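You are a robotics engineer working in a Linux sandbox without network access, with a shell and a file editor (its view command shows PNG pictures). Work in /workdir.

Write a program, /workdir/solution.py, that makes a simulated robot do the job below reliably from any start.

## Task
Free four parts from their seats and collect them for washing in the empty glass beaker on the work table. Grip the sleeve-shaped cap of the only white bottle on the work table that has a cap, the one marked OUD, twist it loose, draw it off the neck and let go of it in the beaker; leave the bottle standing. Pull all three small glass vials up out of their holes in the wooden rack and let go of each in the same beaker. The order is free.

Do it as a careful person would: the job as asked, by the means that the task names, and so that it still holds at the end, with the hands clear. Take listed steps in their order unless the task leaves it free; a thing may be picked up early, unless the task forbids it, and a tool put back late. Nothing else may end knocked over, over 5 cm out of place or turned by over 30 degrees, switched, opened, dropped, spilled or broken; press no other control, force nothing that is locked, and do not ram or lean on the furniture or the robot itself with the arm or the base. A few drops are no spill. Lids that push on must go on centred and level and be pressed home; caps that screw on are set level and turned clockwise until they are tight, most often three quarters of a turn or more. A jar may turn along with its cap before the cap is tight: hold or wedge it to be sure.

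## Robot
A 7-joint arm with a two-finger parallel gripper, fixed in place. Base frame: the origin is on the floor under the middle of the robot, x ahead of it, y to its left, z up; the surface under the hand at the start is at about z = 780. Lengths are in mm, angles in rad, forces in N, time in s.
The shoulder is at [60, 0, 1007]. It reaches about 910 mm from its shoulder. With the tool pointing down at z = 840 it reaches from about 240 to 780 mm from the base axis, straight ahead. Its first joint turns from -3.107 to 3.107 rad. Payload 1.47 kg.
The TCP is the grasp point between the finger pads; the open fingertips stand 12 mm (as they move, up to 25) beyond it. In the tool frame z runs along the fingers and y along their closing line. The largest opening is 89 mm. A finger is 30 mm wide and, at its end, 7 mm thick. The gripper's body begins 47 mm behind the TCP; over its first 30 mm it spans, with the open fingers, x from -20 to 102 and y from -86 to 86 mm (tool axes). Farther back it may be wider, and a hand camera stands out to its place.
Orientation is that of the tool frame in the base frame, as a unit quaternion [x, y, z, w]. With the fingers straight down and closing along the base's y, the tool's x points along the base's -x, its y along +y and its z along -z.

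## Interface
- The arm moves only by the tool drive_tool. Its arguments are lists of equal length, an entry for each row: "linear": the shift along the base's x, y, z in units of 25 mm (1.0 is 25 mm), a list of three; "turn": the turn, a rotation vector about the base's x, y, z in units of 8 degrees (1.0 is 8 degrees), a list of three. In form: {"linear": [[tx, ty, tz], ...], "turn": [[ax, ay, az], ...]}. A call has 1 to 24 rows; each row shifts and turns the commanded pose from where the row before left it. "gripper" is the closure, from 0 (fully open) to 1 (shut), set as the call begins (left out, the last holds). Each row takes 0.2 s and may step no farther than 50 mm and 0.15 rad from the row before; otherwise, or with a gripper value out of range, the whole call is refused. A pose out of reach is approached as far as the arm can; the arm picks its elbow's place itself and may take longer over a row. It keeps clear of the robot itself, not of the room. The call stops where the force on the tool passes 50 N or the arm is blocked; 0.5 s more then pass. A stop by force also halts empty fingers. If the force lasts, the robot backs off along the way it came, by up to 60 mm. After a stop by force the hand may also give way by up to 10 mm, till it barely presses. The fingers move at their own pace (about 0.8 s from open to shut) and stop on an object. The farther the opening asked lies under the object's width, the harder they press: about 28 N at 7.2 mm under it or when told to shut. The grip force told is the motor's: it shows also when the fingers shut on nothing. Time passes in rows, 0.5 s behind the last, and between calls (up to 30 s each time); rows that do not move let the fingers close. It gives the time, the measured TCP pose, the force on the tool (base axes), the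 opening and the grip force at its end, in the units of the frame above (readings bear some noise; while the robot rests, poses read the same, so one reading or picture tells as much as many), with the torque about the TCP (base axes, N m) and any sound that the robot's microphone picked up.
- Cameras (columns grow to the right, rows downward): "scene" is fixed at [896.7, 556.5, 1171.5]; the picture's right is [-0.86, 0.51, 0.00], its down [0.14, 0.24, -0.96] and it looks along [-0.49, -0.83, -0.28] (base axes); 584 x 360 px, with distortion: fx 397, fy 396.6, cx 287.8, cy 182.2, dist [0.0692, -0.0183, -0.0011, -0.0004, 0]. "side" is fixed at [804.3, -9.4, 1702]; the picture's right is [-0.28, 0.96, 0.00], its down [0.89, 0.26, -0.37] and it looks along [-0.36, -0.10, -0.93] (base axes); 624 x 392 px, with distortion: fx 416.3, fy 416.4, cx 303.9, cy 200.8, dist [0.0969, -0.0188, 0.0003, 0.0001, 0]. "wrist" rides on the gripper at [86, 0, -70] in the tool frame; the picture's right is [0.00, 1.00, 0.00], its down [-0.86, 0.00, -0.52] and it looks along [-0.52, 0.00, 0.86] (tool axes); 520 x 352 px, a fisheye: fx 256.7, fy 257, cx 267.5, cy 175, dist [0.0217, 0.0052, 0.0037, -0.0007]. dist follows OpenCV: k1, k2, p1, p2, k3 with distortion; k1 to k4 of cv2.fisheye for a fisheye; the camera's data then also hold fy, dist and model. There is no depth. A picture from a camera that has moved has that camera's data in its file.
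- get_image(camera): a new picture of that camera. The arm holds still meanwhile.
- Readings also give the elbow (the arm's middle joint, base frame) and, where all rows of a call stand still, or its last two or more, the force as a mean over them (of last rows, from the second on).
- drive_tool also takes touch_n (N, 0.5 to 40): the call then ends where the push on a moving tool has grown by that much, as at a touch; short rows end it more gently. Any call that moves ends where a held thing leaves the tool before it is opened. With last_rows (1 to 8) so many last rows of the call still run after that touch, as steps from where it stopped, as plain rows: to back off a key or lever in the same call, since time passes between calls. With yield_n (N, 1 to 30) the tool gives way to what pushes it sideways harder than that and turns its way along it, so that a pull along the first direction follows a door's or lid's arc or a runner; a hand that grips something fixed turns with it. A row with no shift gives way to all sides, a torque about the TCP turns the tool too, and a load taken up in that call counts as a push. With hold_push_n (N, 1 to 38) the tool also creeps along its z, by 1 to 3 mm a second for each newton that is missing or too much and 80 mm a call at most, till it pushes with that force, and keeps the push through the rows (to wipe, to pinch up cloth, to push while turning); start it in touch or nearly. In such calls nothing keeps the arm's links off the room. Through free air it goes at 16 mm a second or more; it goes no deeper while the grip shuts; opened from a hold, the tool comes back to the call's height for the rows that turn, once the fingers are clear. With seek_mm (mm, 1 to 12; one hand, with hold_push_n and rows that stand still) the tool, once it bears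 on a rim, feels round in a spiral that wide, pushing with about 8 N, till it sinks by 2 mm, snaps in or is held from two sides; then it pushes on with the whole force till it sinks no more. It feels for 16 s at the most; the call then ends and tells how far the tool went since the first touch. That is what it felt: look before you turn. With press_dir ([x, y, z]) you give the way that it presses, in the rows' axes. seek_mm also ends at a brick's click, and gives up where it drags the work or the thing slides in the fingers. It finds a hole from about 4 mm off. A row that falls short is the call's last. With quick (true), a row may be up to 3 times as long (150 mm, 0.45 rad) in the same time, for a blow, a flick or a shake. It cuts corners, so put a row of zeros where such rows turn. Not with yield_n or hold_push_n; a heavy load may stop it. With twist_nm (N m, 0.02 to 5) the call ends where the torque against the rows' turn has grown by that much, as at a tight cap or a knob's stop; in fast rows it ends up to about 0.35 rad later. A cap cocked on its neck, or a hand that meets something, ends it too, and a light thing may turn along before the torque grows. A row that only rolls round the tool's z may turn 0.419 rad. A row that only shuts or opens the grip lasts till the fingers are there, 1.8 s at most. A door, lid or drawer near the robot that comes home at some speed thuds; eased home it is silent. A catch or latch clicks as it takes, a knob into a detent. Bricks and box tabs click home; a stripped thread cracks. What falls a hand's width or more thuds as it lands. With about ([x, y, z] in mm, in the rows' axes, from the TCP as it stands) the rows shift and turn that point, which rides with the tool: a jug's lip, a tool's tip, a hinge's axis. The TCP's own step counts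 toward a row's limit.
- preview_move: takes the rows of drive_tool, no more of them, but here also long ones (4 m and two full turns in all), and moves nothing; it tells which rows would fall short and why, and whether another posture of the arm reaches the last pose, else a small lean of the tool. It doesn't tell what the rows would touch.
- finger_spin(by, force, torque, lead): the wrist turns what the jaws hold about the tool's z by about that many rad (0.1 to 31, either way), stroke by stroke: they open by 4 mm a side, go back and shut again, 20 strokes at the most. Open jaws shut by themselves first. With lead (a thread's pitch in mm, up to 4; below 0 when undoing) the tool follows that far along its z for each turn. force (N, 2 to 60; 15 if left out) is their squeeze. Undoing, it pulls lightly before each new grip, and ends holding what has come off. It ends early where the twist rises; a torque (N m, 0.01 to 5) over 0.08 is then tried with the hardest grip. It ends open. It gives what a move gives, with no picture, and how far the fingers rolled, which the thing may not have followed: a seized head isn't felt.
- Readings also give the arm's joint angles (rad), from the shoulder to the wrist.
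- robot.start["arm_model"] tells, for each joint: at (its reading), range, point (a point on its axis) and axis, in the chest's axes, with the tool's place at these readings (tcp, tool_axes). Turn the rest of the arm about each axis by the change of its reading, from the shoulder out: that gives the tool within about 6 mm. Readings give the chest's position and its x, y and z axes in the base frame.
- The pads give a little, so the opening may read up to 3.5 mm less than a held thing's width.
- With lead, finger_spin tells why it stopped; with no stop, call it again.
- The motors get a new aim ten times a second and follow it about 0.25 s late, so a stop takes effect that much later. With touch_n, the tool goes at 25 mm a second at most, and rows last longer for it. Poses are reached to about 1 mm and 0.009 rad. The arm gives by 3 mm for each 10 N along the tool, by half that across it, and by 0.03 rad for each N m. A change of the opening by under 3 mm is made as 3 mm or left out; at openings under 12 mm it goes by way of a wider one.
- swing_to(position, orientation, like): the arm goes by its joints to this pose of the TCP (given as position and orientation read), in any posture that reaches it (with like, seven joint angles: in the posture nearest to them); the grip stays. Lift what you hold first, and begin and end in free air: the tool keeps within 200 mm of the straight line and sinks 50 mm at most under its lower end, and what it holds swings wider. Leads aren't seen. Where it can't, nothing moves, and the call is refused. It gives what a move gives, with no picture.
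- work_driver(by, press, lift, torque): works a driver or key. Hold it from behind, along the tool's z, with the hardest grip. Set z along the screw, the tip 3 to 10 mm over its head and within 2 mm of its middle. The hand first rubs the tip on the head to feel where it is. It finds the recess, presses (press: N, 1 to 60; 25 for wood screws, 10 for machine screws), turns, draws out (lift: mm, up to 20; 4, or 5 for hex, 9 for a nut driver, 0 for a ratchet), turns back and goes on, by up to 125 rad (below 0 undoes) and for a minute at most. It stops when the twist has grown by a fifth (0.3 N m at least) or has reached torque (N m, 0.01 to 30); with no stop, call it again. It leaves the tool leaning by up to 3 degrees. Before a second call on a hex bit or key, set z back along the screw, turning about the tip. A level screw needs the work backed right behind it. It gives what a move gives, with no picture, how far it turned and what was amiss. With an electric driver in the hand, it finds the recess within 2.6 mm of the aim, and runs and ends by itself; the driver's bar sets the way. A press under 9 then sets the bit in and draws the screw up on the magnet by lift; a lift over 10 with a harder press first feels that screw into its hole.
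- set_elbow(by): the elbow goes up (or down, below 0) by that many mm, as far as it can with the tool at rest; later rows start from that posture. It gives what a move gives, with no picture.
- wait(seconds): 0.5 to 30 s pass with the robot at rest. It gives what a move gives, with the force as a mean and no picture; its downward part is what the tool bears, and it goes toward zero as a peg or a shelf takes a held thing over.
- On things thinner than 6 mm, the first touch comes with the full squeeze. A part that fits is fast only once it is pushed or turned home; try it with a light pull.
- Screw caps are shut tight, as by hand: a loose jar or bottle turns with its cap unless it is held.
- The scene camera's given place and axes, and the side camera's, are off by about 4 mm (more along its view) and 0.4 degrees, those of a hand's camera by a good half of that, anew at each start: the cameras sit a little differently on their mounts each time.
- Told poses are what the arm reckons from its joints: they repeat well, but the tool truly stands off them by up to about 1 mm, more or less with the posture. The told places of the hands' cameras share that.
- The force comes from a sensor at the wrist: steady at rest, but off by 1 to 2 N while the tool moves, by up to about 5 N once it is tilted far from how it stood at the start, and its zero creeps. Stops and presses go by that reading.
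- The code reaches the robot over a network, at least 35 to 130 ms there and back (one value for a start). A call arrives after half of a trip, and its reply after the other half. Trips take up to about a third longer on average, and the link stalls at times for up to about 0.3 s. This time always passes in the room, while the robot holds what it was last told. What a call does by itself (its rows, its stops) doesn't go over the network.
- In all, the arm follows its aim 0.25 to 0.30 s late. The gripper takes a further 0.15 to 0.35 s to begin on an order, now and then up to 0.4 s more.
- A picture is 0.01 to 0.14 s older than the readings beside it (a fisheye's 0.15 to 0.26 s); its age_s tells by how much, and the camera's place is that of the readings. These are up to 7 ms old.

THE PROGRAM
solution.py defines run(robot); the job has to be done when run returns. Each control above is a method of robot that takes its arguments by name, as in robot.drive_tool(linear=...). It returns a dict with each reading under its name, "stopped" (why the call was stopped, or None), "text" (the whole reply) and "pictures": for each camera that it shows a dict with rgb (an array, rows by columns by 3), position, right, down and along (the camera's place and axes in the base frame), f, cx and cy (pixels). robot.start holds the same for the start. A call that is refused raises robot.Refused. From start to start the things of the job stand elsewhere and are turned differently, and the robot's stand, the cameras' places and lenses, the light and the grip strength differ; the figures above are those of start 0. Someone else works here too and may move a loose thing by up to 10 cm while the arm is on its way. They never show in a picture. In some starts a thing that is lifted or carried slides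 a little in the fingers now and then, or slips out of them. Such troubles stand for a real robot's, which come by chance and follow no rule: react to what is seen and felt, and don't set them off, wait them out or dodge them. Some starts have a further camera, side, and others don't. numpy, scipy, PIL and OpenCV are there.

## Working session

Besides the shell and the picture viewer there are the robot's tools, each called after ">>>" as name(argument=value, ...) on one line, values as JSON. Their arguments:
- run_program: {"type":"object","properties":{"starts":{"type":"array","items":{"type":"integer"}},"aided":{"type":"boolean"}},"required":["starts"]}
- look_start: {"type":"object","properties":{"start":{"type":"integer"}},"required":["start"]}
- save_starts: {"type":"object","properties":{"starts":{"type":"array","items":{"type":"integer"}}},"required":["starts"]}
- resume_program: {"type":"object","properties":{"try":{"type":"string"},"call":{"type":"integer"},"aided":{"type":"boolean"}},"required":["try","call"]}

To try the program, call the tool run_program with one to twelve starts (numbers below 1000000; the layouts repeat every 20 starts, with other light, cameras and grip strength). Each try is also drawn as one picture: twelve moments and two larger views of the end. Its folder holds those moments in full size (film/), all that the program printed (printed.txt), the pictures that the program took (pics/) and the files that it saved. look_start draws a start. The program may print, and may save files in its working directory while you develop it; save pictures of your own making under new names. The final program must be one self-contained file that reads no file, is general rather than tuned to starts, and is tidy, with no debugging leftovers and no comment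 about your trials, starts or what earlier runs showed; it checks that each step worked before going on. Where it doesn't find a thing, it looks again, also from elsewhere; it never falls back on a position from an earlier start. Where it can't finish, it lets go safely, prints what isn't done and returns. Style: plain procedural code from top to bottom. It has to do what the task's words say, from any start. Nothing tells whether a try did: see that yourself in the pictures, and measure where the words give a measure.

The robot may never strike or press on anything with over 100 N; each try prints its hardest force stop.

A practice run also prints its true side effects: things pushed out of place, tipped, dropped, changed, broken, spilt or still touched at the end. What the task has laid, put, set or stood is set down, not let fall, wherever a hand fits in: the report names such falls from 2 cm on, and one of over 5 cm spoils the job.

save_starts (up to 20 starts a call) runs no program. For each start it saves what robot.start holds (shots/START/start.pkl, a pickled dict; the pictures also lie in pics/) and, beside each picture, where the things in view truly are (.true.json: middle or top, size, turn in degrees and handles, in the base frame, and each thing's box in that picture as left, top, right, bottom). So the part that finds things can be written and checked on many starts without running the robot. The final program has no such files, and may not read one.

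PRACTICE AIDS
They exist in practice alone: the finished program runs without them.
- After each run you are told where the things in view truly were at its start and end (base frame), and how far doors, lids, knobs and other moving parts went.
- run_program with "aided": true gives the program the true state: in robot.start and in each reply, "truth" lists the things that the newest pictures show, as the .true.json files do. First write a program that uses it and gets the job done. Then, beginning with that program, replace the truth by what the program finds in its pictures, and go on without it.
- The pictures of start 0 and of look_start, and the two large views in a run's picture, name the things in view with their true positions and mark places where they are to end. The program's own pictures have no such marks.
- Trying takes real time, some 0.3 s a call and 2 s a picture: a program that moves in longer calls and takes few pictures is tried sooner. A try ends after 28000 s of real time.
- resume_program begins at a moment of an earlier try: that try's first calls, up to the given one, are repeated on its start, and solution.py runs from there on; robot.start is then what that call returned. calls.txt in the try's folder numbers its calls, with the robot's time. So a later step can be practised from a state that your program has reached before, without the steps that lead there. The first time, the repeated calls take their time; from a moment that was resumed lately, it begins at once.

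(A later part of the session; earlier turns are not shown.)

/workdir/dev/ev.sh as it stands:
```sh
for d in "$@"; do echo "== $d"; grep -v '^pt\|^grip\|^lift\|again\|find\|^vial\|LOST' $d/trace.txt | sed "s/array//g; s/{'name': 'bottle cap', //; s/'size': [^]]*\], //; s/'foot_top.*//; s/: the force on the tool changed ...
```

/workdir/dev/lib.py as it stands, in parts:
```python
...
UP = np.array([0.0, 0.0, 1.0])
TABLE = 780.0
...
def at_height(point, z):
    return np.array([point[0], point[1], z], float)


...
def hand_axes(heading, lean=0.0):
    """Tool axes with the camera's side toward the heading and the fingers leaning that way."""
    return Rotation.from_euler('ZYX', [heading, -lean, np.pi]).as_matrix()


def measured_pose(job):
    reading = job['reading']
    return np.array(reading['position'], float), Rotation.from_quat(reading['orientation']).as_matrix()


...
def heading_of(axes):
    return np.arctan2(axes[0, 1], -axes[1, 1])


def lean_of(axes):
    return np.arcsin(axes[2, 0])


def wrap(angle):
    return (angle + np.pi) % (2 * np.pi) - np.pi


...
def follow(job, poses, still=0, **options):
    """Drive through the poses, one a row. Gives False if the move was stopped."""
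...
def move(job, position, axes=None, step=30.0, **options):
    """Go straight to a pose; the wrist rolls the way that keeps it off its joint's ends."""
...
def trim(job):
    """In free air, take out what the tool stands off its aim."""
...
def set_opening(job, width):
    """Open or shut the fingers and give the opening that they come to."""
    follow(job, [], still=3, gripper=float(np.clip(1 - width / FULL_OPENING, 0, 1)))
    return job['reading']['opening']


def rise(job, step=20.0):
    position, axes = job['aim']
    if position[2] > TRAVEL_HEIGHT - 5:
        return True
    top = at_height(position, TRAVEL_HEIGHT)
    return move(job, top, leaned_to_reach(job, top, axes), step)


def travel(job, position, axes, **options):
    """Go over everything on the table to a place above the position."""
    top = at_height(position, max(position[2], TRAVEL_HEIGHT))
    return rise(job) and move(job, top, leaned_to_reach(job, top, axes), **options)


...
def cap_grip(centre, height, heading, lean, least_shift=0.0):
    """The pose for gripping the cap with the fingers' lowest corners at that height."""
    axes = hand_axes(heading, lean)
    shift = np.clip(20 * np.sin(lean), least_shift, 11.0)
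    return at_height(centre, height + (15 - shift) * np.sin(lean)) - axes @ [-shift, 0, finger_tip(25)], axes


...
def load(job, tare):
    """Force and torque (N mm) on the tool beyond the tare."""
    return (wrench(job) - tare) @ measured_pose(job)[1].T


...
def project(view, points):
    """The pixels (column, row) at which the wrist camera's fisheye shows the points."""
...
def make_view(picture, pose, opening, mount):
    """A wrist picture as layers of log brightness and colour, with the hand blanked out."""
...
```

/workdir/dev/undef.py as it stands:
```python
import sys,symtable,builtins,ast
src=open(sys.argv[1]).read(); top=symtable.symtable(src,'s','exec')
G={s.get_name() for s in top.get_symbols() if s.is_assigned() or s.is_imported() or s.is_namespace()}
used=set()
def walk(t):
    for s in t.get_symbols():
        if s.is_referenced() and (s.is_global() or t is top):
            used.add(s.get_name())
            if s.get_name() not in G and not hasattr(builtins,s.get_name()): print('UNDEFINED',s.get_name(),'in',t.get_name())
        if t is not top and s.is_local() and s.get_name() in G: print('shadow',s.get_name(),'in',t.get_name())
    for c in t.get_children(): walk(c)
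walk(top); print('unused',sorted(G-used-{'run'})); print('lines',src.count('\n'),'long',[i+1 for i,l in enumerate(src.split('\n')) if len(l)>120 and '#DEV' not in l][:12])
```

```bash
cd /workdir && sh dev/ev.sh runs/027_start227; grep -h landed runs/027*/trace.txt | tr '\n' ' '; echo; grep -h shut runs/027*/trace.txt | tr '\n' ' '; ls runs/027_start227 runs/027_start227/pics | head -80; cat dev/t_sheet.py
```

```text
== runs/027_start227
release 0 True 36.2 [442.4, -332, 863.1] 24.6 [-160.78 0 ] [8.6 2.01]
shut 0
landed 0.1
holes 0 [0.81 0.78 0.68 0.41 0.32 0.32]
release 0 True 35.9 [437.9, -333.4, 863.3] 12.1 [19.02 0 ] [-14.73 -5.27]
shut 0
landed 0.082
holes 0 [0.84 0.78 0.46 0.34 0.33 0.31]
release 0 True 35.9 [438.2, -327.5, 864.1] 12.1 [-40.79 0 ] [-11.84 10.81]
shut 12.1
landed 0.068
holes 0 [0.77 0.42 0.36 0.33 0.31 0.31]
release 0 True 35.9 [440.9, -338.2, 863.8] 12.1 [79.16 0 ] [ -3.56 -15.83]
shut 0
landed 0.07
holes 0 [0.37 0.34 0.32 0.32 0.31 0.31]
landed 0.1 landed 0.091 landed 0.066 landed 0.064 landed 0.1 landed 0.067 landed 0.054 landed 0.061 landed 0.1 landed 0.069 landed 0.093 landed 0.082 landed 0.1 landed 0.085 landed 0.061 landed 0.09 landed 0.1 landed 0.079 landed 0.071 landed 0.068 landed 0.1 landed 0.075 landed 0.067 landed 0.069 landed 0.1 landed 0.082 landed 0.068 landed 0.07 landed 0.1 landed 0.097 landed 0.071 landed 0.077 
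shut 0.0 shut 0.0 shut 0.0 shut 0.0 shut 0.0 shut 0.0 shut 0.0 shut 0.0 shut 0.0 shut 0.0 shut 0.0 shut 0.0 shut 0.0 shut 0.0 shut 0.0 shut 0.0 shut 0.0 shut 0.0 shut 0.0 shut 0.0 shut 0.0 shut 0.0 shut 0.0 shut 0.0 shut 0.0 shut 0.0 shut 12.1 shut 0.0 shut 0.0 shut 0.0 shut 0.0 shut 0.0 runs/027_start227:
calls.txt
film
film.png
log.pkl
pics
printed.txt
solution.py
trace.txt

runs/027_start227/pics:
000_scene.json
000_scene.png
000_side.json
000_side.png
000_wrist.json
000_wrist.png
005_wrist.json
005_wrist.png
008_wrist.json
008_wrist.png
012_wrist.json
012_wrist.png
018_wrist.json
018_wrist.png
022_wrist.json
022_wrist.png
048_wrist.json
048_wrist.png
051_wrist.json
051_wrist.png
075_wrist.json
075_wrist.png
079_wrist.json
079_wrist.png
091_wrist.json
091_wrist.png
095_wrist.json
095_wrist.png
107_wrist.json
107_wrist.png
111_wrist.json
111_wrist.png
116_wrist.json
116_wrist.png
121_wrist.json
121_wrist.png
130_wrist.json
130_wrist.png
135_wrist.json
135_wrist.png
145_wrist.json
145_wrist.png
149_wrist.json
149_wrist.png
153_wrist.json
153_wrist.png
157_wrist.json
157_wrist.png
166_wrist.json
166_wrist.png
170_wrist.json
170_wrist.png
180_wrist.json
180_wrist.png
184_wrist.json
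184_wrist.png
188_wrist.json
188_wrist.png
191_wrist.json
191_wrist.png
200_wrist.json
200_wrist.png
204_wrist.json
204_wrist.png
214_wrist.json
214_wrist.png
217_wrist.json
217_wrist.png
import sys; sys.path.insert(0,'/workdir/dev')
from ds import *
ims=[label(e['pic']['rgb'],e['name']+' '+e['tag']) for e in pics(sys.argv[1],sys.argv[2].split(',') if sys.argv[2]!='all' else None)]
a,b=(int(x) for x in sys.argv[4].split(':')) if len(sys.argv)>4 else (0,999)
sheet(ims[a:b],'/workdir/dev/v.png',int(sys.argv[3]),float(sys.argv[5]) if len(sys.argv)>5 else 1.0)
print(len(ims))
```

View /workdir/runs/027_start227/film.png

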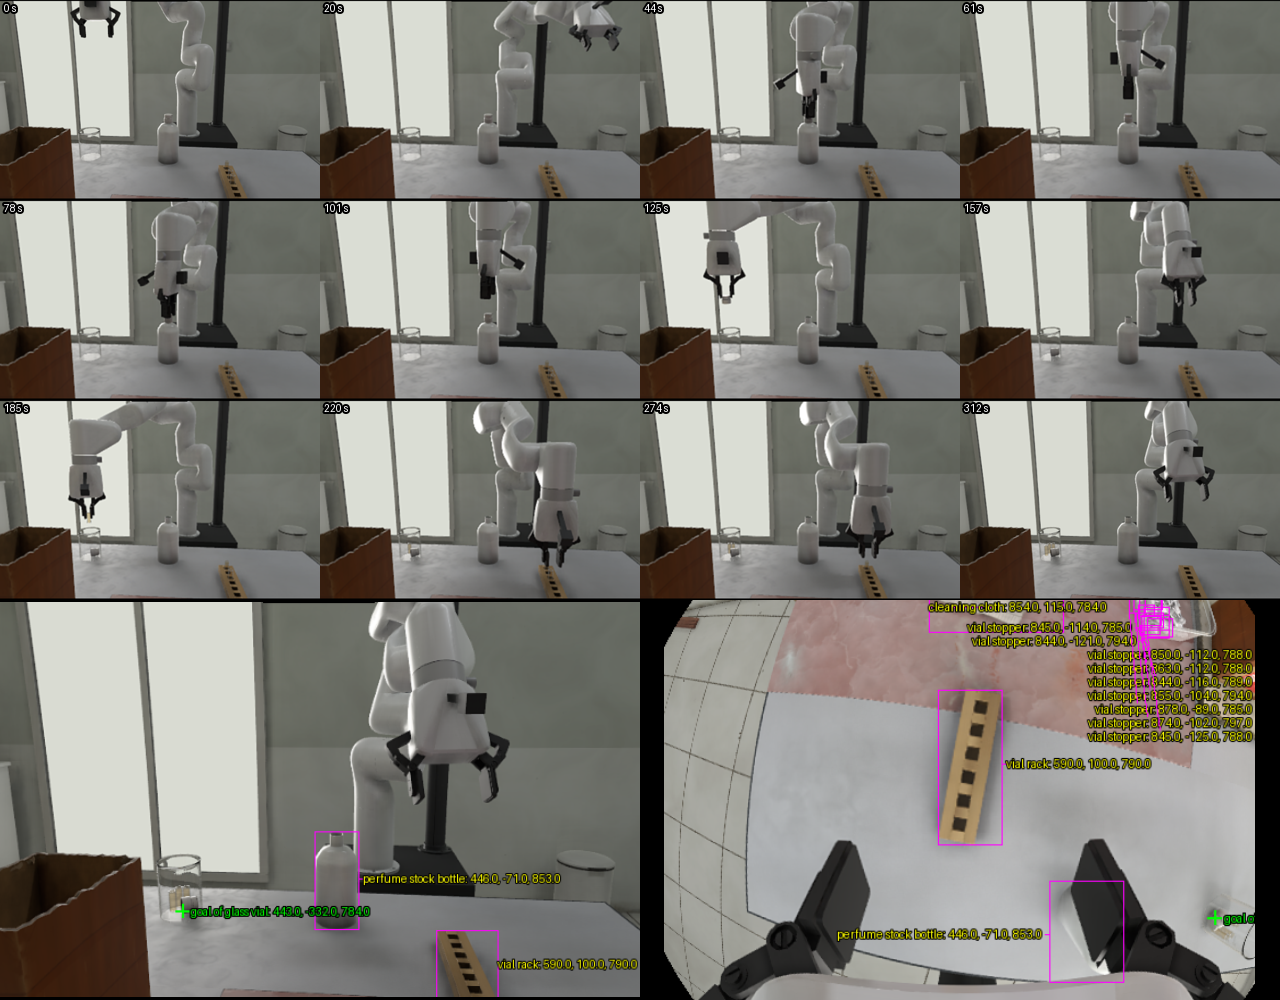

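```bash
cd /workdir && python3 - <<'E'
import pickle, numpy as np, cv2, sys
sys.path.insert(0,'dev')
import lib
L=pickle.load(open('runs/027_start227/log.pkl','rb'))
ims=[]
for e in L:
    if e['kind']=='move' and 'deliver' in e['by'] and 228<e['r']['time_s']<256:
        r=e['r']; print(e['by'], r['time_s'], r['position'], r['opening'], r['finger_force'], r['ft_force'], r['stopped'], [l for l in r['text'].split('\n') if 'sound' in l or 'micro' in l])
    if e['kind']=='pic' and 'deliver' in e['tag']:
        v=lib.make_view(e['pic'],e['pose'],e['opening'],lib.CAMERA_MOUNT)
        c=lib.project(v,np.array([443,-332,800.])).astype(int)
        im=np.pad(e['pic']['rgb'],((80,80),(80,80),(0,0)))[c[1]+80-60:c[1]+80+60,c[0]+80-60:c[0]+80+60]
        im=cv2.resize(im,None,fx=3,fy=3,interpolation=cv2.INTER_CUBIC)
        cv2.putText(im,'%.0f'%e['time'],(5,20),0,0.7,(255,0,0),2)
        ims.append(im)
rows=[np.hstack(ims[i:i+3]) for i in range(0,12,3)]
cv2.imwrite('dev/v.png',np.vstack(rows)[...,::-1])
E
```

```text
['follow', 'move', 'close_in', 'deliver'] 238.1 [437.8, -326.1, 939.5] 12.1 27.4 [0.4, -0.3, 0.0] None []
['follow', 'move', 'close_in', 'deliver'] 240.6 [437.9, -327.1, 939.6] 12.1 28.2 [0.6, -0.3, 0.1] None []
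['follow', 'move', 'close_in', 'deliver'] 245.2 [438.2, -327.5, 864.1] 12.1 28.0 [0.4, -0.3, 0.0] None []
['follow', 'set_opening', 'deliver', 'collect_vials'] 246.8 [438.1, -327.4, 864.0] 16.8 0.0 [0.5, -0.2, 0.1] None []
['follow', 'set_opening', 'deliver', 'collect_vials'] 248.6 [438.1, -327.4, 864.0] 12.1 28.1 [0.5, -0.2, 0.1] None []
['follow', 'set_opening', 'let_go', 'deliver'] 250.4 [438.1, -327.4, 864.0] 17.2 0.1 [0.6, -0.2, 0.2] None []
```

View /workdir/dev/v.png

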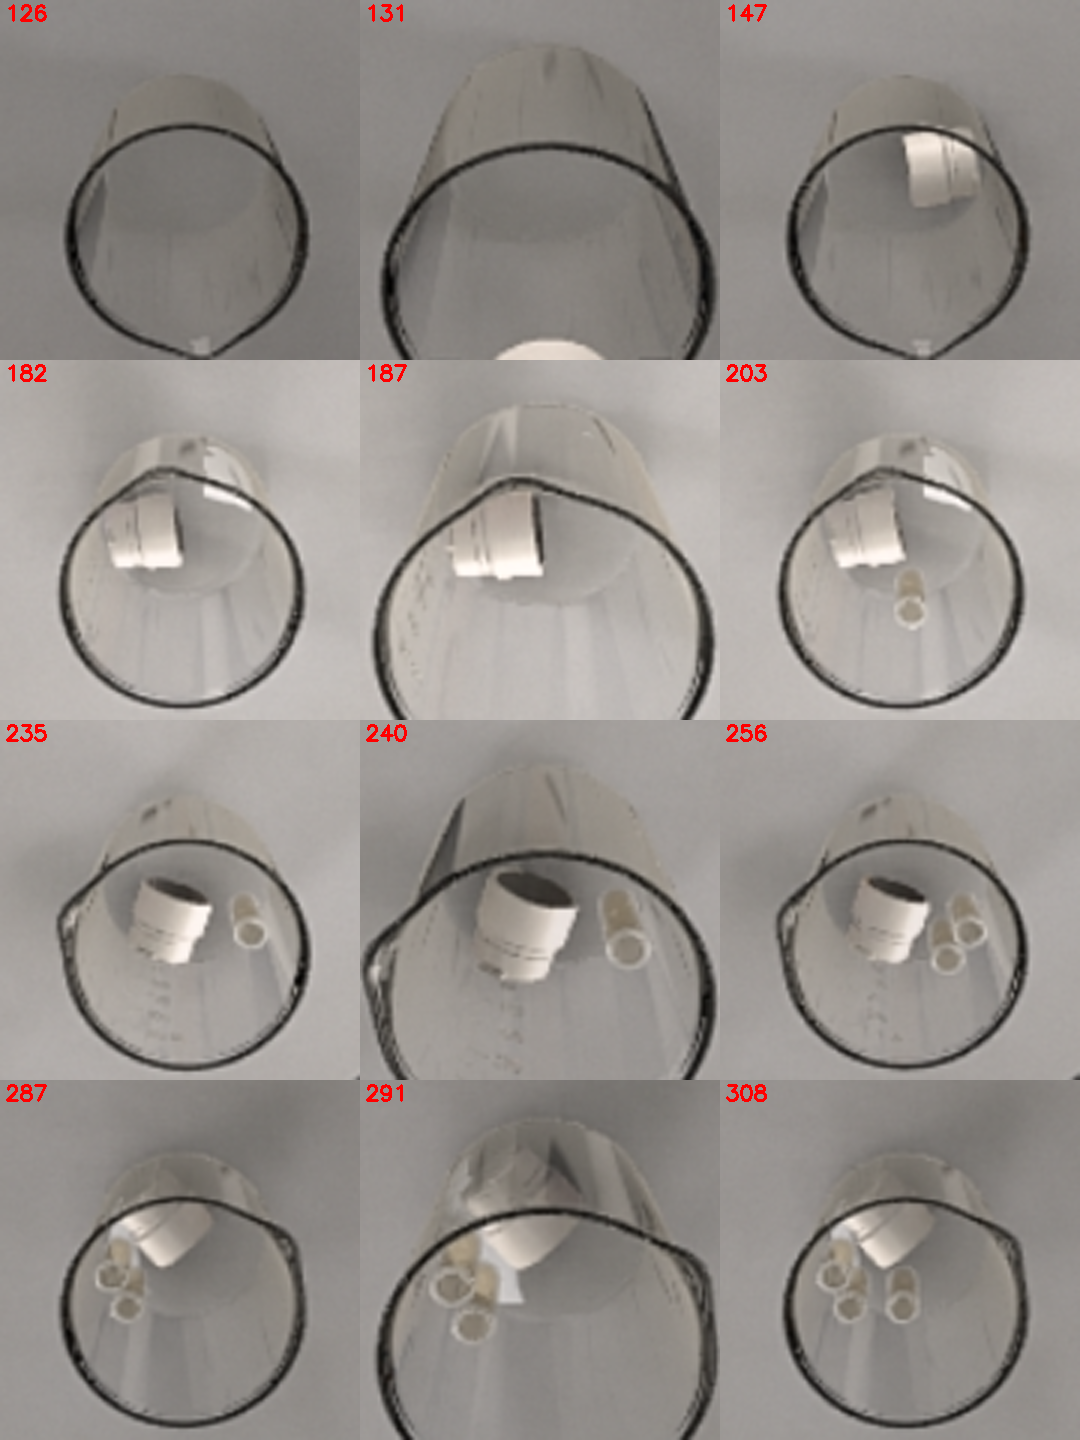

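```bash
cd /workdir && python3 - <<'E'
import pickle, numpy as np, cv2, sys, glob
sys.path.insert(0,'dev')
ims=[]
for d in sorted(glob.glob('runs/027*')):
    L=pickle.load(open(d+'/log.pkl','rb'))
    P=[e for e in L if e['kind']=='pic' and 'deliver' in e['tag']]
    e=P[1]
    im=cv2.resize(e['pic']['rgb'][60:240,180:360],None,fx=2,fy=2,interpolation=cv2.INTER_CUBIC)
    cv2.putText(im,d[-3:],(5,20),0,0.7,(255,0,0),2)
    ims.append(im)
    if d.endswith(('227','216')):
        for m in L:
            if m['kind']=='move' and P[0]['time']-16<m['r']['time_s']<P[2]['time']:
                r=m['r']; print(d[-3:], m['by'][1:], r['time_s'], r['position'], r['opening'], r['finger_force'], r['ft_force'], r['stopped'], [l for l in r['text'].split('\n') if 'sound' in l or 'micro' in l or 'heard' in l])
cv2.imwrite('dev/v.png',np.vstack([np.hstack(ims[:4]),np.hstack(ims[4:])])[...,::-1])
E
sed -n 60,82p runs/027_start227/calls.txt | cut -c1-150
```

```text
216 ['move', 'close_in', 'grip_cap'] 112.7 [583.3, -154.5, 977.5] 70.0 0.1 [-0.1, 0.3, -0.1] None []
216 ['move', 'close_in', 'grip_cap'] 114.5 [583.8, -154.0, 955.0] 70.0 0.0 [0.3, 0.1, 0.0] None []
216 ['grip_cap', 'draw_cap', 'unscrew_cap'] 115.9 [583.7, -154.1, 955.3] 70.0 0.0 [0.1, 0.0, 0.0] None []
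216 ['set_opening', 'grip_cap', 'draw_cap'] 117.7 [583.7, -154.1, 955.3] 24.8 27.9 [0.1, -0.1, -0.1] None []
216 ['move', 'draw_cap', 'unscrew_cap'] 119.8 [583.8, -154.2, 960.8] 24.8 27.8 [-0.1, 0.1, -0.3] None []
216 ['move', 'draw_cap', 'unscrew_cap'] 122.6 [583.5, -154.6, 979.5] 24.8 27.8 [-0.3, 0.2, -0.3] None []
216 ['move', 'rise', 'travel'] 123.6 [583.4, -153.9, 1009.7] 24.8 27.7 [0.3, -0.2, -0.5] None []
216 ['move', 'travel', 'close_in'] 127.4 [657.5, -274.2, 1010.1] 24.8 27.5 [0.3, 0.0, -0.1] None []
216 ['snapshot', 'look', 'close_in'] 128.2 [657.5, -274.3, 1010.1] 24.8 28.2 [-0.1, 0.4, -0.1] None []
216 ['move', 'close_in', 'deliver'] 131.9 [658.3, -274.3, 938.7] 24.8 27.8 [-0.1, 0.2, -0.2] None []
216 ['snapshot', 'look', 'close_in'] 132.7 [658.3, -274.0, 939.0] 24.8 28.3 [0.2, -0.3, 0.2] None []
216 ['move', 'close_in', 'deliver'] 133.6 [657.4, -274.7, 938.9] 24.8 27.6 [-0.1, 0.2, -0.2] None []
216 ['move', 'close_in', 'deliver'] 138.2 [657.5, -274.6, 863.2] 24.8 27.3 [-0.2, -0.2, -0.3] None []
216 ['set_opening', 'deliver', 'collect_cap'] 139.9 [657.6, -274.6, 862.9] 29.7 0.0 [0.3, -0.1, -0.2] None []
216 ['set_opening', 'deliver', 'collect_cap'] 141.7 [657.6, -274.6, 862.9] 0.0 22.7 [0.2, 0.1, -0.2] None []
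216 ['set_opening', 'let_go', 'deliver'] 143.3 [657.6, -274.6, 862.9] 4.0 0.1 [0.1, 0.0, -0.1] None []
216 ['move', 'rise', 'let_go'] 147.7 [657.3, -274.8, 1008.6] 4.0 0.0 [-0.1, 0.0, -0.2] None []
216 ['move', 'travel', 'look_again'] 148.5 [657.2, -274.8, 1008.9] 4.0 0.1 [-0.3, -0.1, -0.2] None []
216 ['move', 'trim', 'look_again'] 149.3 [657.7, -273.8, 1010.8] 4.0 0.0 [0.0, -0.3, -0.3] None []
227 ['move', 'close_in', 'grip_cap'] 111.2 [452.7, -73.3, 955.0] 69.4 0.1 [0.0, -0.2, -0.1] None []
227 ['grip_cap', 'draw_cap', 'unscrew_cap'] 112.6 [452.7, -73.4, 955.3] 69.4 0.0 [0.1, -0.3, 0.0] None []
227 ['set_opening', 'grip_cap', 'draw_cap'] 114.6 [452.8, -73.3, 955.3] 24.6 28.0 [0.2, 0.3, 0.1] None []
227 ['move', 'draw_cap', 'unscrew_cap'] 116.6 [452.9, -73.1, 960.7] 24.6 28.1 [0.1, 0.1, -0.2] None []
227 ['move', 'draw_cap', 'unscrew_cap'] 119.4 [453.0, -72.8, 980.0] 24.6 28.3 [0.2, -0.2, -0.2] None []
227 ['move', 'rise', 'travel'] 120.4 [452.3, -73.0, 1010.4] 24.6 28.3 [0.2, -0.3, -0.1] None []
227 ['move', 'travel', 'close_in'] 124.8 [444.9, -334.2, 1010.0] 24.6 27.9 [0.1, 0.0, 0.0] None []
227 ['snapshot', 'look', 'close_in'] 125.6 [444.9, -333.7, 1010.0] 24.6 27.5 [0.1, -0.2, 0.1] None []
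227 ['move', 'close_in', 'deliver'] 129.2 [442.4, -333.3, 938.7] 24.6 27.8 [0.2, -0.2, -0.1] None []
227 ['move', 'trim', 'close_in'] 130.0 [442.3, -332.1, 940.1] 24.6 27.7 [0.0, -0.4, 0.0] None []
227 ['snapshot', 'look', 'close_in'] 130.8 [442.2, -332.1, 939.8] 24.6 27.7 [0.0, -0.3, 0.0] None []
227 ['move', 'close_in', 'deliver'] 131.7 [442.2, -332.1, 939.8] 24.6 28.4 [0.0, -0.3, 0.1] None []
227 ['move', 'close_in', 'deliver'] 136.3 [442.4, -332.0, 863.1] 24.6 28.2 [0.3, -0.3, -0.1] None []
227 ['set_opening', 'deliver', 'collect_cap'] 137.8 [442.4, -331.9, 864.0] 30.0 0.1 [0.2, -0.3, 0.0] None []
227 ['set_opening', 'deliver', 'collect_cap'] 139.4 [442.4, -331.9, 864.0] 0.0 21.9 [0.2, -0.3, 0.0] None []
227 ['set_opening', 'let_go', 'deliver'] 141.0 [442.4, -331.9, 864.0] 3.9 0.2 [0.2, -0.3, 0.1] None []
227 ['move', 'rise', 'let_go'] 145.4 [442.7, -332.0, 1010.1] 3.9 0.2 [0.1, -0.2, -0.2] None []
227 ['move', 'travel', 'look_again'] 146.2 [444.8, -334.0, 1009.7] 3.9 0.1 [0.1, -0.1, -0.1] None []
60 108.5 s drive_tool
61 108.5 s get_image
62 109.4 s drive_tool
63 111.2 s drive_tool
64 112.6 s drive_tool
65 114.6 s drive_tool
66 116.6 s drive_tool
67 119.4 s drive_tool
68 120.4 s drive_tool
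69 124.8 s drive_tool
70 125.6 s drive_tool
71 125.7 s get_image
72 129.2 s drive_tool
73 130.0 s drive_tool
74 130.8 s drive_tool
75 130.8 s get_image
76 131.7 s drive_tool
77 136.3 s drive_tool
78 137.8 s drive_tool
79 139.4 s drive_tool
80 141.0 s drive_tool
81 145.4 s drive_tool
82 146.2 s drive_tool
```

View /workdir/dev/v.png

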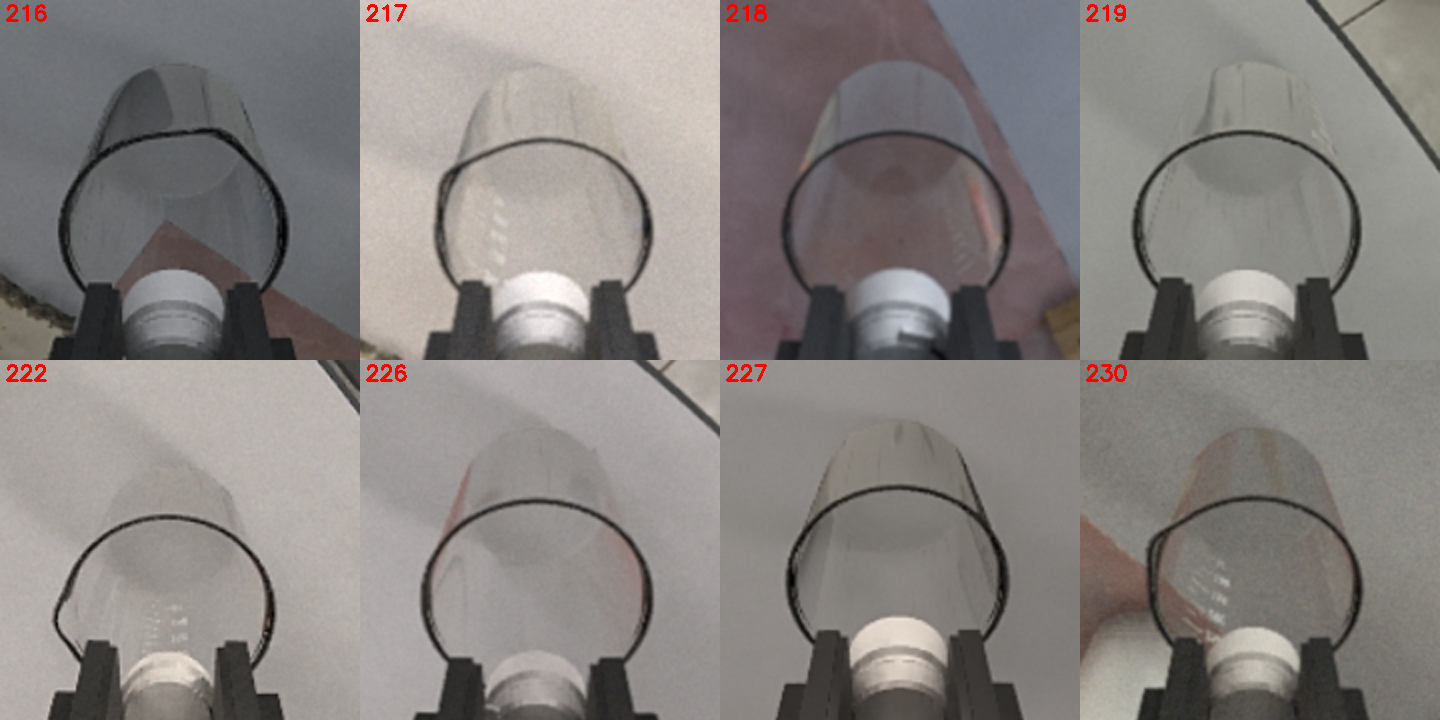

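```bash
cd /workdir && cat > solution.py <<'E'
import numpy as np
def cap(r):
    return [{k: v for k, v in t.items() if k not in ('box',)} for t in r.get('truth', []) if 'cap' in t.get('name', '')]
def run(robot):
    z = [[0, 0, 0]] * 3
    print(robot.start['position'], robot.start['orientation'], cap(robot.start))
    r = robot.drive_tool(linear=z, turn=z, gripper=1 - (robot.start['opening'] + 5) / 89)
    print(r['position'], r['opening'], r['ft_force'])
    r = robot.get_image(camera='wrist')
    print(str(r.get('truth'))[:1500])
    r = robot.get_image(camera='scene')
    print(str(r.get('truth'))[:1500])
E
sed -n 1,30p dev/p2_trace.py
```

```text
import pickle, sys, traceback
np.set_printoptions(precision=2, suppress=True, linewidth=170)
KNOWN = ('mean force','time_s','position','orientation','ft_force','wrist_torque','opening','finger_force','joint','elbow','chest','stops so far')
NAMES = dict(beaker='beaker', bottle='perfume stock bottle', rack='vial rack')
LOG = []
TRUTH = {}
def note(*a):
    with open('trace.txt', 'a') as f: print(*a, file=f)
def upd(job, r):
    for t in r.get('truth') or []:
        if t['name'] in ('beaker', 'perfume stock bottle', 'bottle cap', 'vial rack'):
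            c = np.array(t.get('centre', t.get('top')))
            old = TRUTH.get(t['name'])
            if old is not None and t['name'] != 'bottle cap' and np.linalg.norm(c - old['c']) > 8:
                note('!! MOVED', t['name'], old['c'], c, 'at', job['reading']['time_s'], job['reading']['position'])
            TRUTH[t['name']] = dict(t, c=c)
    TRUTH['vials'] = [t for t in r.get('truth') or [] if t['name'] == 'glass vial']
def callers(n):
    out, f = [], sys._getframe(2)
    while f and len(out) < n:
        out.append(f.f_code.co_name); f = f.f_back
    return out
def trace(job):
    r = job['reading']
    upd(job, r)
    names = callers(4)
    LOG.append(dict(kind='move', by=names, aim=job['aim'], r={k: v for k, v in r.items() if k not in ('pictures',)}))
    extra = [l for l in r['text'].split('\n') if not l.startswith(KNOWN)]
```

>>> resume_program(try="027_start227", call=77, aided=true)

```text
start 227: the program ran to its end; ended at 138 s after 3 calls; force stops 0; side effects: bottle oud/cap tipped; picture: runs/028_start227/film.png
truly, at the start (base frame, mm): perfume stock bottle middle [446.0, -71.0, 853.0], turned -13.0 degrees; beaker top [443.0, -332.0, 784.0], turned -153.0 degrees; glass vial middle [525.0, 100.0, 804.0], turned 90.0 degrees; glass vial middle [603.0, 100.0, 804.0], turned 90.0 degrees; glass vial middle [577.0, 100.0, 804.0], turned 90.0 degrees; lab beaker middle [445.0, -331.0, 827.0], turned -153.0 degrees; bottle cap middle [446.0, -71.0, 922.0], turned -13.0 degrees
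truly, at the end (base frame, mm): perfume stock bottle middle [446.0, -71.0, 853.0], turned -12.0 degrees; beaker top [443.0, -332.0, 784.0], turned -152.0 degrees; glass vial middle [525.0, 100.0, 804.0], turned 90.0 degrees; glass vial middle [603.0, 100.0, 804.0], turned 90.0 degrees; glass vial middle [577.0, 100.0, 804.0], turned 90.0 degrees; lab beaker middle [444.0, -331.0, 827.0], turned -152.0 degrees; bottle cap middle [437.0, -319.0, 797.0], turned -155.0 degrees; taped carton middle [861.0, -280.0, 894.0], turned -90.0 degrees; chipped board middle [883.0, -354.0, 786.0], turned -90.0 degrees
0, 864.0] 30.0 [0.2, -0.3, 0.0]
[{'name': 'perfume stock bottle', 'centre': [446.0, -71.0, 853.0], 'size': [69.0, 69.0, 146.0], 'yaw': -12.0, 'tilt': 0, 'foot_top_z': [780.0, 926.0]}, {'name': 'beaker', 'top': [443.0, -332.0, 784.0], 'size': [47.0, 47.0], 'yaw': -152.0}, {'name': 'glass vial', 'centre': [525.0, 100.0, 804.0], 'size': [12.0, 12.0, 36.0], 'yaw': 90.0, 'tilt': 0, 'foot_top_z': [786.0, 822.0]}, {'name': 'glass vial', 'centre': [603.0, 100.0, 804.0], 'size': [12.0, 12.0, 36.0], 'yaw': 90.0, 'tilt': 0, 'foot_top_z': [786.0, 822.0]}, {'name': 'glass vial', 'centre': [577.0, 100.0, 804.0], 'size': [12.0, 12.0, 36.0], 'yaw': 90.0, 'tilt': 0, 'foot_top_z': [786.0, 822.0]}, {'name': 'lab beaker', 'centre': [444.0, -331.0, 827.0], 'size': [75.0, 71.0, 95.0], 'yaw': -152.0, 'tilt': 0, 'foot_top_z': [780.0, 875.0]}, {'name': 'bottle cap', 'centre': [437.0, -319.0, 797.0], 'size': [28.0, 28.0, 25.0], 'yaw': -155.0, 'tilt': 93, 'foot_top_z': [778.0, 816.0]}, {'name': 'taped carton', 'centre': [861.0, -280.0, 894.0], 'size': [109.0, 149.0, 204.0], 'yaw': -90.0, 'tilt': 0, 'foot_top_z': [792.0, 996.0]}, {'name': 'chipped board', 'centre': [883.0, -354.0, 786.0], 'size':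 [296.0, 299.0, 12.0], 'yaw': -90.0, 'tilt': 0, 'foot_top_z': [780.0, 792.0]}]
[{'name': 'perfume stock bottle', 'centre': [446.0, -71.0, 853.0], 'size': [69.0, 69.0, 146.0], 'yaw': -12.0, 'tilt': 0, 'foot_top_z': [780.0, 926.0]}, {'name': 'beaker', 'top': [443.0, -332.0, 784.0], 'size': [47.0, 47.0], 'yaw': -152.0}, {'name': 'glass vial', 'centre': [525.0, 100.0, 804.0], 'size': [12.0, 12.0, 36.0], 'yaw': 90.0, 'tilt': 0, 'foot_top_z': [786.0, 822.0]}, {'name': 'glass vial', 'centre': [603.0, 100.0, 804.0], 'size': [12.0, 12.0, 36.0], 'yaw': 90.0, 'tilt': 0, 'foot_top_z': [786.0, 822.0]}, {'name': 'glass vial', 'centre': [577.0, 100.0, 804.0], 'size': [12.0, 12.0, 36.0], 'yaw': 90.0, 'tilt': 0, 'foot_top_z': [786.0, 822.0]}, {'name': 'lab beaker', 'centre': [444.0, -331.0, 827.0], 'size': [75.0, 71.0, 95.0], 'yaw': -152.0, 'tilt': 0, 'foot_top_z': [780.0, 875.0]}, {'name': 'bottle cap', 'centre': [437.0, -319.0, 797.0], 'size': [28.0, 28.0, 25.0], 'yaw': -155.0, 'tilt': 93, 'foot_top_z': [778.0, 816.0]}, {'name': 'taped carton', 'centre': [861.0, -280.0, 894.0], 'size': [109.0, 149.0, 204.0], 'yaw': -90.0, 'tilt': 0, 'foot_top_z': [792.0, 996.0]}, {'name': 'chipped board', 'centre': [883.0, -354.0, 786.0], 'size': [296.0, 299.0, 12.0], 'yaw': -90.0, 'tilt': 0, 'foot_top_z': [780.0, 792.0]}]
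```

```bash
cd /workdir && cat > dev/x_rel.py <<'E'
import numpy as np
def cap(robot):
    r = robot.get_image(camera='wrist')
    print([(t['centre'], t['tilt']) for t in r.get('truth', []) if t['name'] == 'bottle cap'])
def grip(robot, w, n=3):
    z = [[0, 0, 0]] * n
    r = robot.drive_tool(linear=z, turn=z, gripper=1 - w / 89)
    print(round(w, 1), r['time_s'], r['position'], r['opening'], r['finger_force'], r['ft_force'])
    cap(robot)
def run(robot):
    w = robot.start['opening']
    cap(robot)
E
(cat dev/x_rel.py; echo "    grip(robot, w - 1.5); grip(robot, w + 5)") > solution.py; python3 -c "import ast;ast.parse(open('solution.py').read())"
```

```text
(no output)
```

>>> resume_program(try="027_start227", call=77, aided=true)

```text
start 227: the program ran to its end; ended at 140 s after 5 calls; force stops 0; side effects: bottle oud/cap tipped; picture: runs/029_start227/film.png
truly, at the start (base frame, mm): perfume stock bottle middle [446.0, -71.0, 853.0], turned -13.0 degrees; beaker top [443.0, -332.0, 784.0], turned -153.0 degrees; glass vial middle [525.0, 100.0, 804.0], turned 90.0 degrees; glass vial middle [603.0, 100.0, 804.0], turned 90.0 degrees; glass vial middle [577.0, 100.0, 804.0], turned 90.0 degrees; lab beaker middle [445.0, -331.0, 827.0], turned -153.0 degrees; bottle cap middle [446.0, -71.0, 922.0], turned -13.0 degrees
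truly, at the end (base frame, mm): perfume stock bottle middle [446.0, -71.0, 853.0], turned -12.0 degrees; beaker top [443.0, -332.0, 784.0], turned -152.0 degrees; glass vial middle [525.0, 100.0, 804.0], turned 90.0 degrees; glass vial middle [603.0, 100.0, 804.0], turned 90.0 degrees; glass vial middle [577.0, 100.0, 804.0], turned 90.0 degrees; lab beaker middle [444.0, -331.0, 827.0], turned -152.0 degrees; bottle cap middle [436.0, -319.0, 797.0], turned -154.0 degrees; taped carton middle [861.0, -280.0, 894.0], turned -90.0 degrees; chipped board middle [883.0, -354.0, 786.0], turned -90.0 degrees
[([449.0, -330.0, 833.0], 0)]
23.1 138.1 [442.4, -331.8, 863.7] 23.0 0.1 [0.2, -0.2, 0.1]
[([436.0, -319.0, 797.0], 90)]
29.6 139.7 [442.4, -331.8, 863.7] 29.2 0.1 [0.2, -0.2, 0.0]
[([436.0, -319.0, 797.0], 90)]
```

```bash
cd /workdir && (cat dev/x_rel.py; echo "    r = robot.drive_tool(linear=[[0,0,-0.04]]*12, turn=[[0,0,0]]*12, touch_n=1.5); print(r['position'], r['ft_force'], r['stopped']); cap(robot); grip(robot, w + 5)") > solution.py; python3 -c "import ast;ast.parse(open('solution.py').read())"
```

```text
(no output)
```

>>> resume_program(try="027_start227", call=77, aided=true)

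```text
start 227: the program ran to its end; ended at 145 s after 5 calls; force stops 0; side effects: bottle oud/cap is still touched; beaker is still touched; picture: runs/030_start227/film.png
truly, at the start (base frame, mm): perfume stock bottle middle [446.0, -71.0, 853.0], turned -13.0 degrees; beaker top [443.0, -332.0, 784.0], turned -153.0 degrees; glass vial middle [525.0, 100.0, 804.0], turned 90.0 degrees; glass vial middle [603.0, 100.0, 804.0], turned 90.0 degrees; glass vial middle [577.0, 100.0, 804.0], turned 90.0 degrees; lab beaker middle [445.0, -331.0, 827.0], turned -153.0 degrees; bottle cap middle [446.0, -71.0, 922.0], turned -13.0 degrees
truly, at the end (base frame, mm): perfume stock bottle middle [446.0, -71.0, 853.0], turned -12.0 degrees; beaker top [443.0, -332.0, 784.0], turned -153.0 degrees; glass vial middle [525.0, 100.0, 804.0], turned 90.0 degrees; glass vial middle [603.0, 100.0, 804.0], turned 90.0 degrees; glass vial middle [577.0, 100.0, 804.0], turned 90.0 degrees; bottle cap middle [450.0, -330.0, 825.0], turned -122.0 degrees; lab beaker middle [444.0, -331.0, 828.0], turned -153.0 degrees; taped carton middle [861.0, -280.0, 894.0], turned -90.0 degrees; chipped board middle [883.0, -354.0, 786.0], turned -90.0 degrees
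[([449.0, -330.0, 833.0], 0)]
[442.7, -332.2, 854.4] [-0.1, 0.2, 0.8] stopped in row 11: the force on the tool changed by as much as was asked; the commanded pose now lies on the row's line, as far along as the tool got
[([450.0, -330.0, 825.0], 0)]
29.6 145.2 [442.8, -332.4, 854.8] 24.6 0.1 [0.4, -0.4, 1.0]
[([450.0, -330.0, 825.0], 0)]
```

```bash
cd /workdir && (cat dev/x_rel.py; echo "    r = robot.drive_tool(linear=[[-0.04,-0.013,0]]*3, turn=[[0,0,0]]*3, touch_n=1.5); print(r['position'], r['ft_force'], r['stopped']); cap(robot); grip(robot, w + 5)") > solution.py; python3 -c "import ast;ast.parse(open('solution.py').read())"
```

```text
(no output)
```

>>> resume_program(try="027_start227", call=77, aided=true)

```text
start 227: the program ran to its end; ended at 139 s after 5 calls; force stops 0; side effects: none; picture: runs/031_start227/film.png
truly, at the start (base frame, mm): perfume stock bottle middle [446.0, -71.0, 853.0], turned -13.0 degrees; beaker top [443.0, -332.0, 784.0], turned -153.0 degrees; glass vial middle [525.0, 100.0, 804.0], turned 90.0 degrees; glass vial middle [603.0, 100.0, 804.0], turned 90.0 degrees; glass vial middle [577.0, 100.0, 804.0], turned 90.0 degrees; lab beaker middle [445.0, -331.0, 827.0], turned -153.0 degrees; bottle cap middle [446.0, -71.0, 922.0], turned -13.0 degrees
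truly, at the end (base frame, mm): perfume stock bottle middle [446.0, -71.0, 853.0], turned -12.0 degrees; beaker top [443.0, -332.0, 784.0], turned -153.0 degrees; glass vial middle [525.0, 100.0, 804.0], turned 90.0 degrees; glass vial middle [603.0, 100.0, 804.0], turned 90.0 degrees; glass vial middle [577.0, 100.0, 804.0], turned 90.0 degrees; lab beaker middle [444.0, -331.0, 827.0], turned -153.0 degrees; bottle cap middle [443.0, -326.0, 797.0], turned -119.0 degrees; taped carton middle [861.0, -280.0, 894.0], turned -90.0 degrees
[([449.0, -330.0, 833.0], 0)]
[439.5, -333.1, 862.8] [0.2, -0.3, -0.2] None
[([446.0, -331.0, 833.0], 0)]
29.6 139.2 [439.7, -333.0, 862.9] 30.0 0.1 [0.3, -0.4, -0.1]
[([443.0, -326.0, 797.0], 0)]
```

```bash
cd /workdir && python3 - <<'E'
import pickle, numpy as np, glob, os, sys
sys.path.insert(0,'dev')
import lib
from scipy.spatial.transform import Rotation
np.set_printoptions(precision=1, suppress=True)
for d in sorted(glob.glob('runs/0*')):
    if not os.path.exists(d+'/log.pkl'): continue
    try: L=pickle.load(open(d+'/log.pkl','rb'))
    except Exception: continue
    held=None; last=None; rel=None
    for e in L:
        if e['kind']=='move':
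            r=e['r']
            if last is not None and 22<last['opening']<29 and r['opening']>last['opening']+2 and last['position'][2]<890 and last['position'][2]>850 and rel is None:
                rel=last
            last=r
        elif e['kind']=='pic' and e.get('truth'):
            c=[t for t in e['truth'] if t['name']=='bottle cap']
            if not c: continue
            c=c[0]
            if rel is None:
                if 'pose' in e and 22<e.get('opening',0)<29: held=(c,e['pose'])
            elif held is not None:
                A=Rotation.from_quat(rel['orientation']).as_matrix()
                loc=(np.array(held[0]['centre'])-held[1][0])@held[1][1]
                at=np.array(rel['position'])+A@loc
                H=lib.hand_axes(lib.heading_of(A))
                dd=(np.array(c['centre'])-at)@H
                print(d[5:], 'w',rel['opening'],'loc',loc,'relyaw %4.0f'%np.degrees(lib.wrap(np.radians(held[0]['yaw'])-lib.heading_of(held[1][1]))),'tilt',held[0]['tilt'],'lean %.0f'%np.degrees(lib.lean_of(A)),'drift',dd,'tilt',c['tilt'])
                break
E
grep -h release runs/027*/trace.txt | awk 'NR%4==1'
```

```text
011_start2 w 24.9 loc [-2.   0.5 27.7] relyaw -121 tilt 55 lean 0 drift [ 4.1 17.1 54.9] tilt 180
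015_start8 w 26.2 loc [ 0.1  0.2 19.7] relyaw   15 tilt 0 lean -0 drift [-0.4 -6.2 41.2] tilt 59
019_start1 w 24.5 loc [-0.3 -0.2 29.4] relyaw  -19 tilt 0 lean 0 drift [ 0. -0. 36.] tilt 0
019_start10 w 24.0 loc [-2.6 -0.3 30.4] relyaw  165 tilt 0 lean 5 drift [ 0.2  1.  36. ] tilt 0
019_start11 w 24.8 loc [ 0.5  0.3 30.3] relyaw -175 tilt 0 lean 0 drift [ 0. -0. 35.] tilt 0
019_start13 w 24.8 loc [-0.1  0.1 30.8] relyaw   29 tilt 0 lean 0 drift [ 0. -0. 35.] tilt 0
019_start3 w 24.8 loc [-0.3  0.1 29.4] relyaw  152 tilt 0 lean -0 drift [ 0. -0. 36.] tilt 0
019_start4 w 24.0 loc [-0.  -0.  29.7] relyaw   45 tilt 1 lean 0 drift [ 0. -0. 36.] tilt 0
019_start6 w 24.3 loc [-7.1 -1.4 31.3] relyaw  -40 tilt 0 lean 15 drift [-0.4 -2.2 36. ] tilt 0
019_start7 w 24.5 loc [ 0.2 -0.2 29.2] relyaw   39 tilt 0 lean 0 drift [ 0. -0. 36.] tilt 0
019_start9 w 24.1 loc [ 0.6 -0.1 29.7] relyaw -138 tilt 0 lean -0 drift [ 1.1  0.9 35. ] tilt 0
024_start58 w 26.0 loc [ 1.7 -0.8 16.9] relyaw   88 tilt 91 lean 0 drift [ -0.8   8.8 -56.1] tilt 93
025_start58 w 27.6 loc [-2.3 -0.4 24.8] relyaw   49 tilt 179 lean 0 drift [-0.1  5.9 63.7] tilt 180
025_start59 w 26.4 loc [-7.8 -0.6 25.7] relyaw  -75 tilt 0 lean -0 drift [-2.1 -4.8 63.6] tilt 0
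025_start63 w 26.4 loc [ 1.5  0.2 24.8] relyaw  150 tilt 1 lean 0 drift [ 2.3  5.3 65.1] tilt 0
026_start62 w 26.8 loc [-1.9 -0.2 23.1] relyaw  165 tilt 161 lean 0 drift [-11.4  -2.6  66.1] tilt 180
026_start67 w 25.5 loc [-1.5  0.  17.4] relyaw  -69 tilt 179 lean 0 drift [-2.5  4.3 71.7] tilt 180
026_start70 w 25.6 loc [-0.9 -0.  20.6] relyaw  -96 tilt 92 lean -0 drift [-2.2 11.2 68.7] tilt 90
026_start71 w 25.2 loc [-7.8  0.7 24.1] relyaw -179 tilt 90 lean 0 drift [ 4.8  2.7 42.4] tilt 90
release 0 True 36.2 [657.5, -274.6, 863.2] 24.8 [-144.66    0.  ] [6.94 4.98]
release 0 True 36.2 [607.3, -278.4, 864.2] 24.9 [-146.81    0.  ] [6.94 5.08]
release 0 True 36.2 [692.7, -9.8, 864.0] 24.0 [-121.09    0.  ] [4.1  7.84]
release 0 True 36.1 [483.3, -86.0, 863.3] 24.0 [-131.26    0.  ] [6.76 7.18]
release 0 True 34.0 [532.3, -112.1, 865.0] 24.4 [-133.27    7.45] [6.1  6.35]
release 0 True 36.2 [500.7, -182.9, 864.1] 24.9 [-142.46    0.  ] [8.34 5.59]
release 0 True 36.2 [442.4, -332.0, 863.1] 24.6 [-160.78    0.  ] [8.6  2.01]
release 0 True 36.1 [629.1, -132.5, 863.5] 24.1 [-133.04    0.  ] [6.14 7.22]
```

```bash
cd /workdir && cat > dev/x_drop.py <<'E'


def truth(job):
    r = job['robot'].get_image(camera='wrist')
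    c = [t for t in r['truth'] if t['name'] == 'bottle cap']
    if not c:
        r = job['robot'].get_image(camera='scene')
        c = [t for t in r['truth'] if t['name'] == 'bottle cap']
    return c[0] if c else None

def note(*a):
    with open('trace.txt', 'a') as f: print(*a, file=f)

def drop(job, tag, extra=5):
    follow(job, [], still=1)
    a = truth(job); w = job['reading']['opening']; pos, A = measured_pose(job)
    set_opening(job, w + extra)
    b = truth(job)
    H = hand_axes(heading_of(A))
    if a and b:
        note(tag, 'w', w, 'loc', ((np.array(a['centre']) - pos) @ A).round(1), 'relyaw %.0f' % np.degrees(wrap(np.radians(a['yaw']) - heading_of(A))), 'tilt', a['tilt'],
         'drift', ((np.array(b['centre']) - a['centre']) @ H).round(1), 'dyaw', b['yaw'] - a['yaw'], 'tilt', b['tilt'])
    return b

def run(robot):
    job = {'robot': robot, 'reading': robot.start, 'shoulder': np.array([60., 0, 1007])}
    job['aim'] = measured_pose(job)
    rise(job, 8)
    spot = np.array([540., -220, 859])
    travel(job, spot, job['aim'][1]); move(job, spot, step=10); trim(job)
    c = drop(job, 'first')
    rng = np.random.default_rng(SEED)
    for i in range(COUNT):
        if c is None or c['tilt'] > 10:
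            break
        shift, depth, extra = CASES[i % len(CASES)]
        heading = rng.uniform(-1.2, 0.4)
        pose = cap_grip(np.array(c['centre']), TABLE + 25 - depth, heading, 0.0, shift)
        move(job, pose[0] + 30 * UP, pose[1], gripper=0.55); trim(job)
        move(job, *pose, step=8, still=2)
        set_opening(job, 0)
        move(job, at_height(spot, pose[0][2] + 36), step=8)
        c = drop(job, str((shift, depth, extra)), extra)
E
(cat dev/lib.py dev/x_drop.py; echo "SEED=1; COUNT=40; CASES=[(9,8,5),(0,8,5)]") > solution.py; python3 dev/undef.py solution.py
```

```text
unused []
lines 1168 long [1145]
```

>>> resume_program(try="027_start227", call=77, aided=true)

```text
start 227: the program ran to its end; ended at 243 s after 82 calls; force stops 0; side effects: bottle oud/cap tipped; picture: runs/032_start227/film.png
truly, at the start (base frame, mm): perfume stock bottle middle [446.0, -71.0, 853.0], turned -13.0 degrees; beaker top [443.0, -332.0, 784.0], turned -153.0 degrees; glass vial middle [525.0, 100.0, 804.0], turned 90.0 degrees; glass vial middle [603.0, 100.0, 804.0], turned 90.0 degrees; glass vial middle [577.0, 100.0, 804.0], turned 90.0 degrees; lab beaker middle [445.0, -331.0, 827.0], turned -153.0 degrees; bottle cap middle [446.0, -71.0, 922.0], turned -13.0 degrees
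truly, at the end (base frame, mm): perfume stock bottle middle [446.0, -71.0, 853.0], turned -12.0 degrees; beaker top [429.0, -353.0, 784.0], turned -152.0 degrees; glass vial middle [525.0, 100.0, 804.0], turned 90.0 degrees; glass vial middle [603.0, 100.0, 804.0], turned 90.0 degrees; glass vial middle [577.0, 100.0, 804.0], turned 90.0 degrees; bottle cap middle [567.0, -153.0, 793.0], turned 19.0 degrees; lab beaker middle [430.0, -352.0, 827.0], turned -152.0 degrees; taped carton middle [861.0, -280.0, 894.0], turned -90.0 degrees; vial rack middle [590.0, 100.0, 790.0], turned 0.0 degrees; chipped board middle [883.0, -354.0, 786.0], turned -90.0 degrees
```

```bash
cd /workdir && cat $(ls -d runs/0* | tail -1)/trace.txt
```

```text
first w 24.6 loc [-7.6  0.1 29.7] relyaw 39 tilt 0 drift [49.1 98.  37. ] dyaw 18.0 tilt 0
(9, 8, 5) w 24.6 loc [-9.9 -0.2 29.6] relyaw -82 tilt 0 drift [ 0. -0. 36.] dyaw 3.0 tilt 0
(0, 8, 5) w 25.0 loc [ 0.2 -0.4 29.3] relyaw -119 tilt 0 drift [ 0.6  1.3 35. ] dyaw 0.0 tilt 0
(9, 8, 5) w 24.2 loc [-8.8 -0.1 29.2] relyaw -45 tilt 0 drift [  7.1 105.2  35. ] dyaw 34.0 tilt 0
(0, 8, 5) w 25.0 loc [-0.2  0.2 29.7] relyaw -85 tilt 0 drift [-0.3 -2.2 36. ] dyaw 2.0 tilt 0
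(9, 8, 5) w 25.0 loc [-8.8 -0.1 29.3] relyaw -25 tilt 0 drift [ 0. -0. 36.] dyaw 1.0 tilt 0
(0, 8, 5) w 25.0 loc [ 0.2  0.2 30.1] relyaw -34 tilt 0 drift [ 0. -0. 35.] dyaw 0.0 tilt 0
(9, 8, 5) w 24.6 loc [-8.8  0.2 29.1] relyaw -72 tilt 0 drift [ 0. -0. 36.] dyaw -5.0 tilt 0
(0, 8, 5) w 24.6 loc [ 0.  -0.7 29.9] relyaw -38 tilt 0 drift [-0. -0. 35.] dyaw -2.0 tilt 0
(9, 8, 5) w 24.6 loc [-8.6 -0.4 29.9] relyaw -53 tilt 0 drift [ 12.9 -70.9  35. ] dyaw 91.0 tilt 180
```

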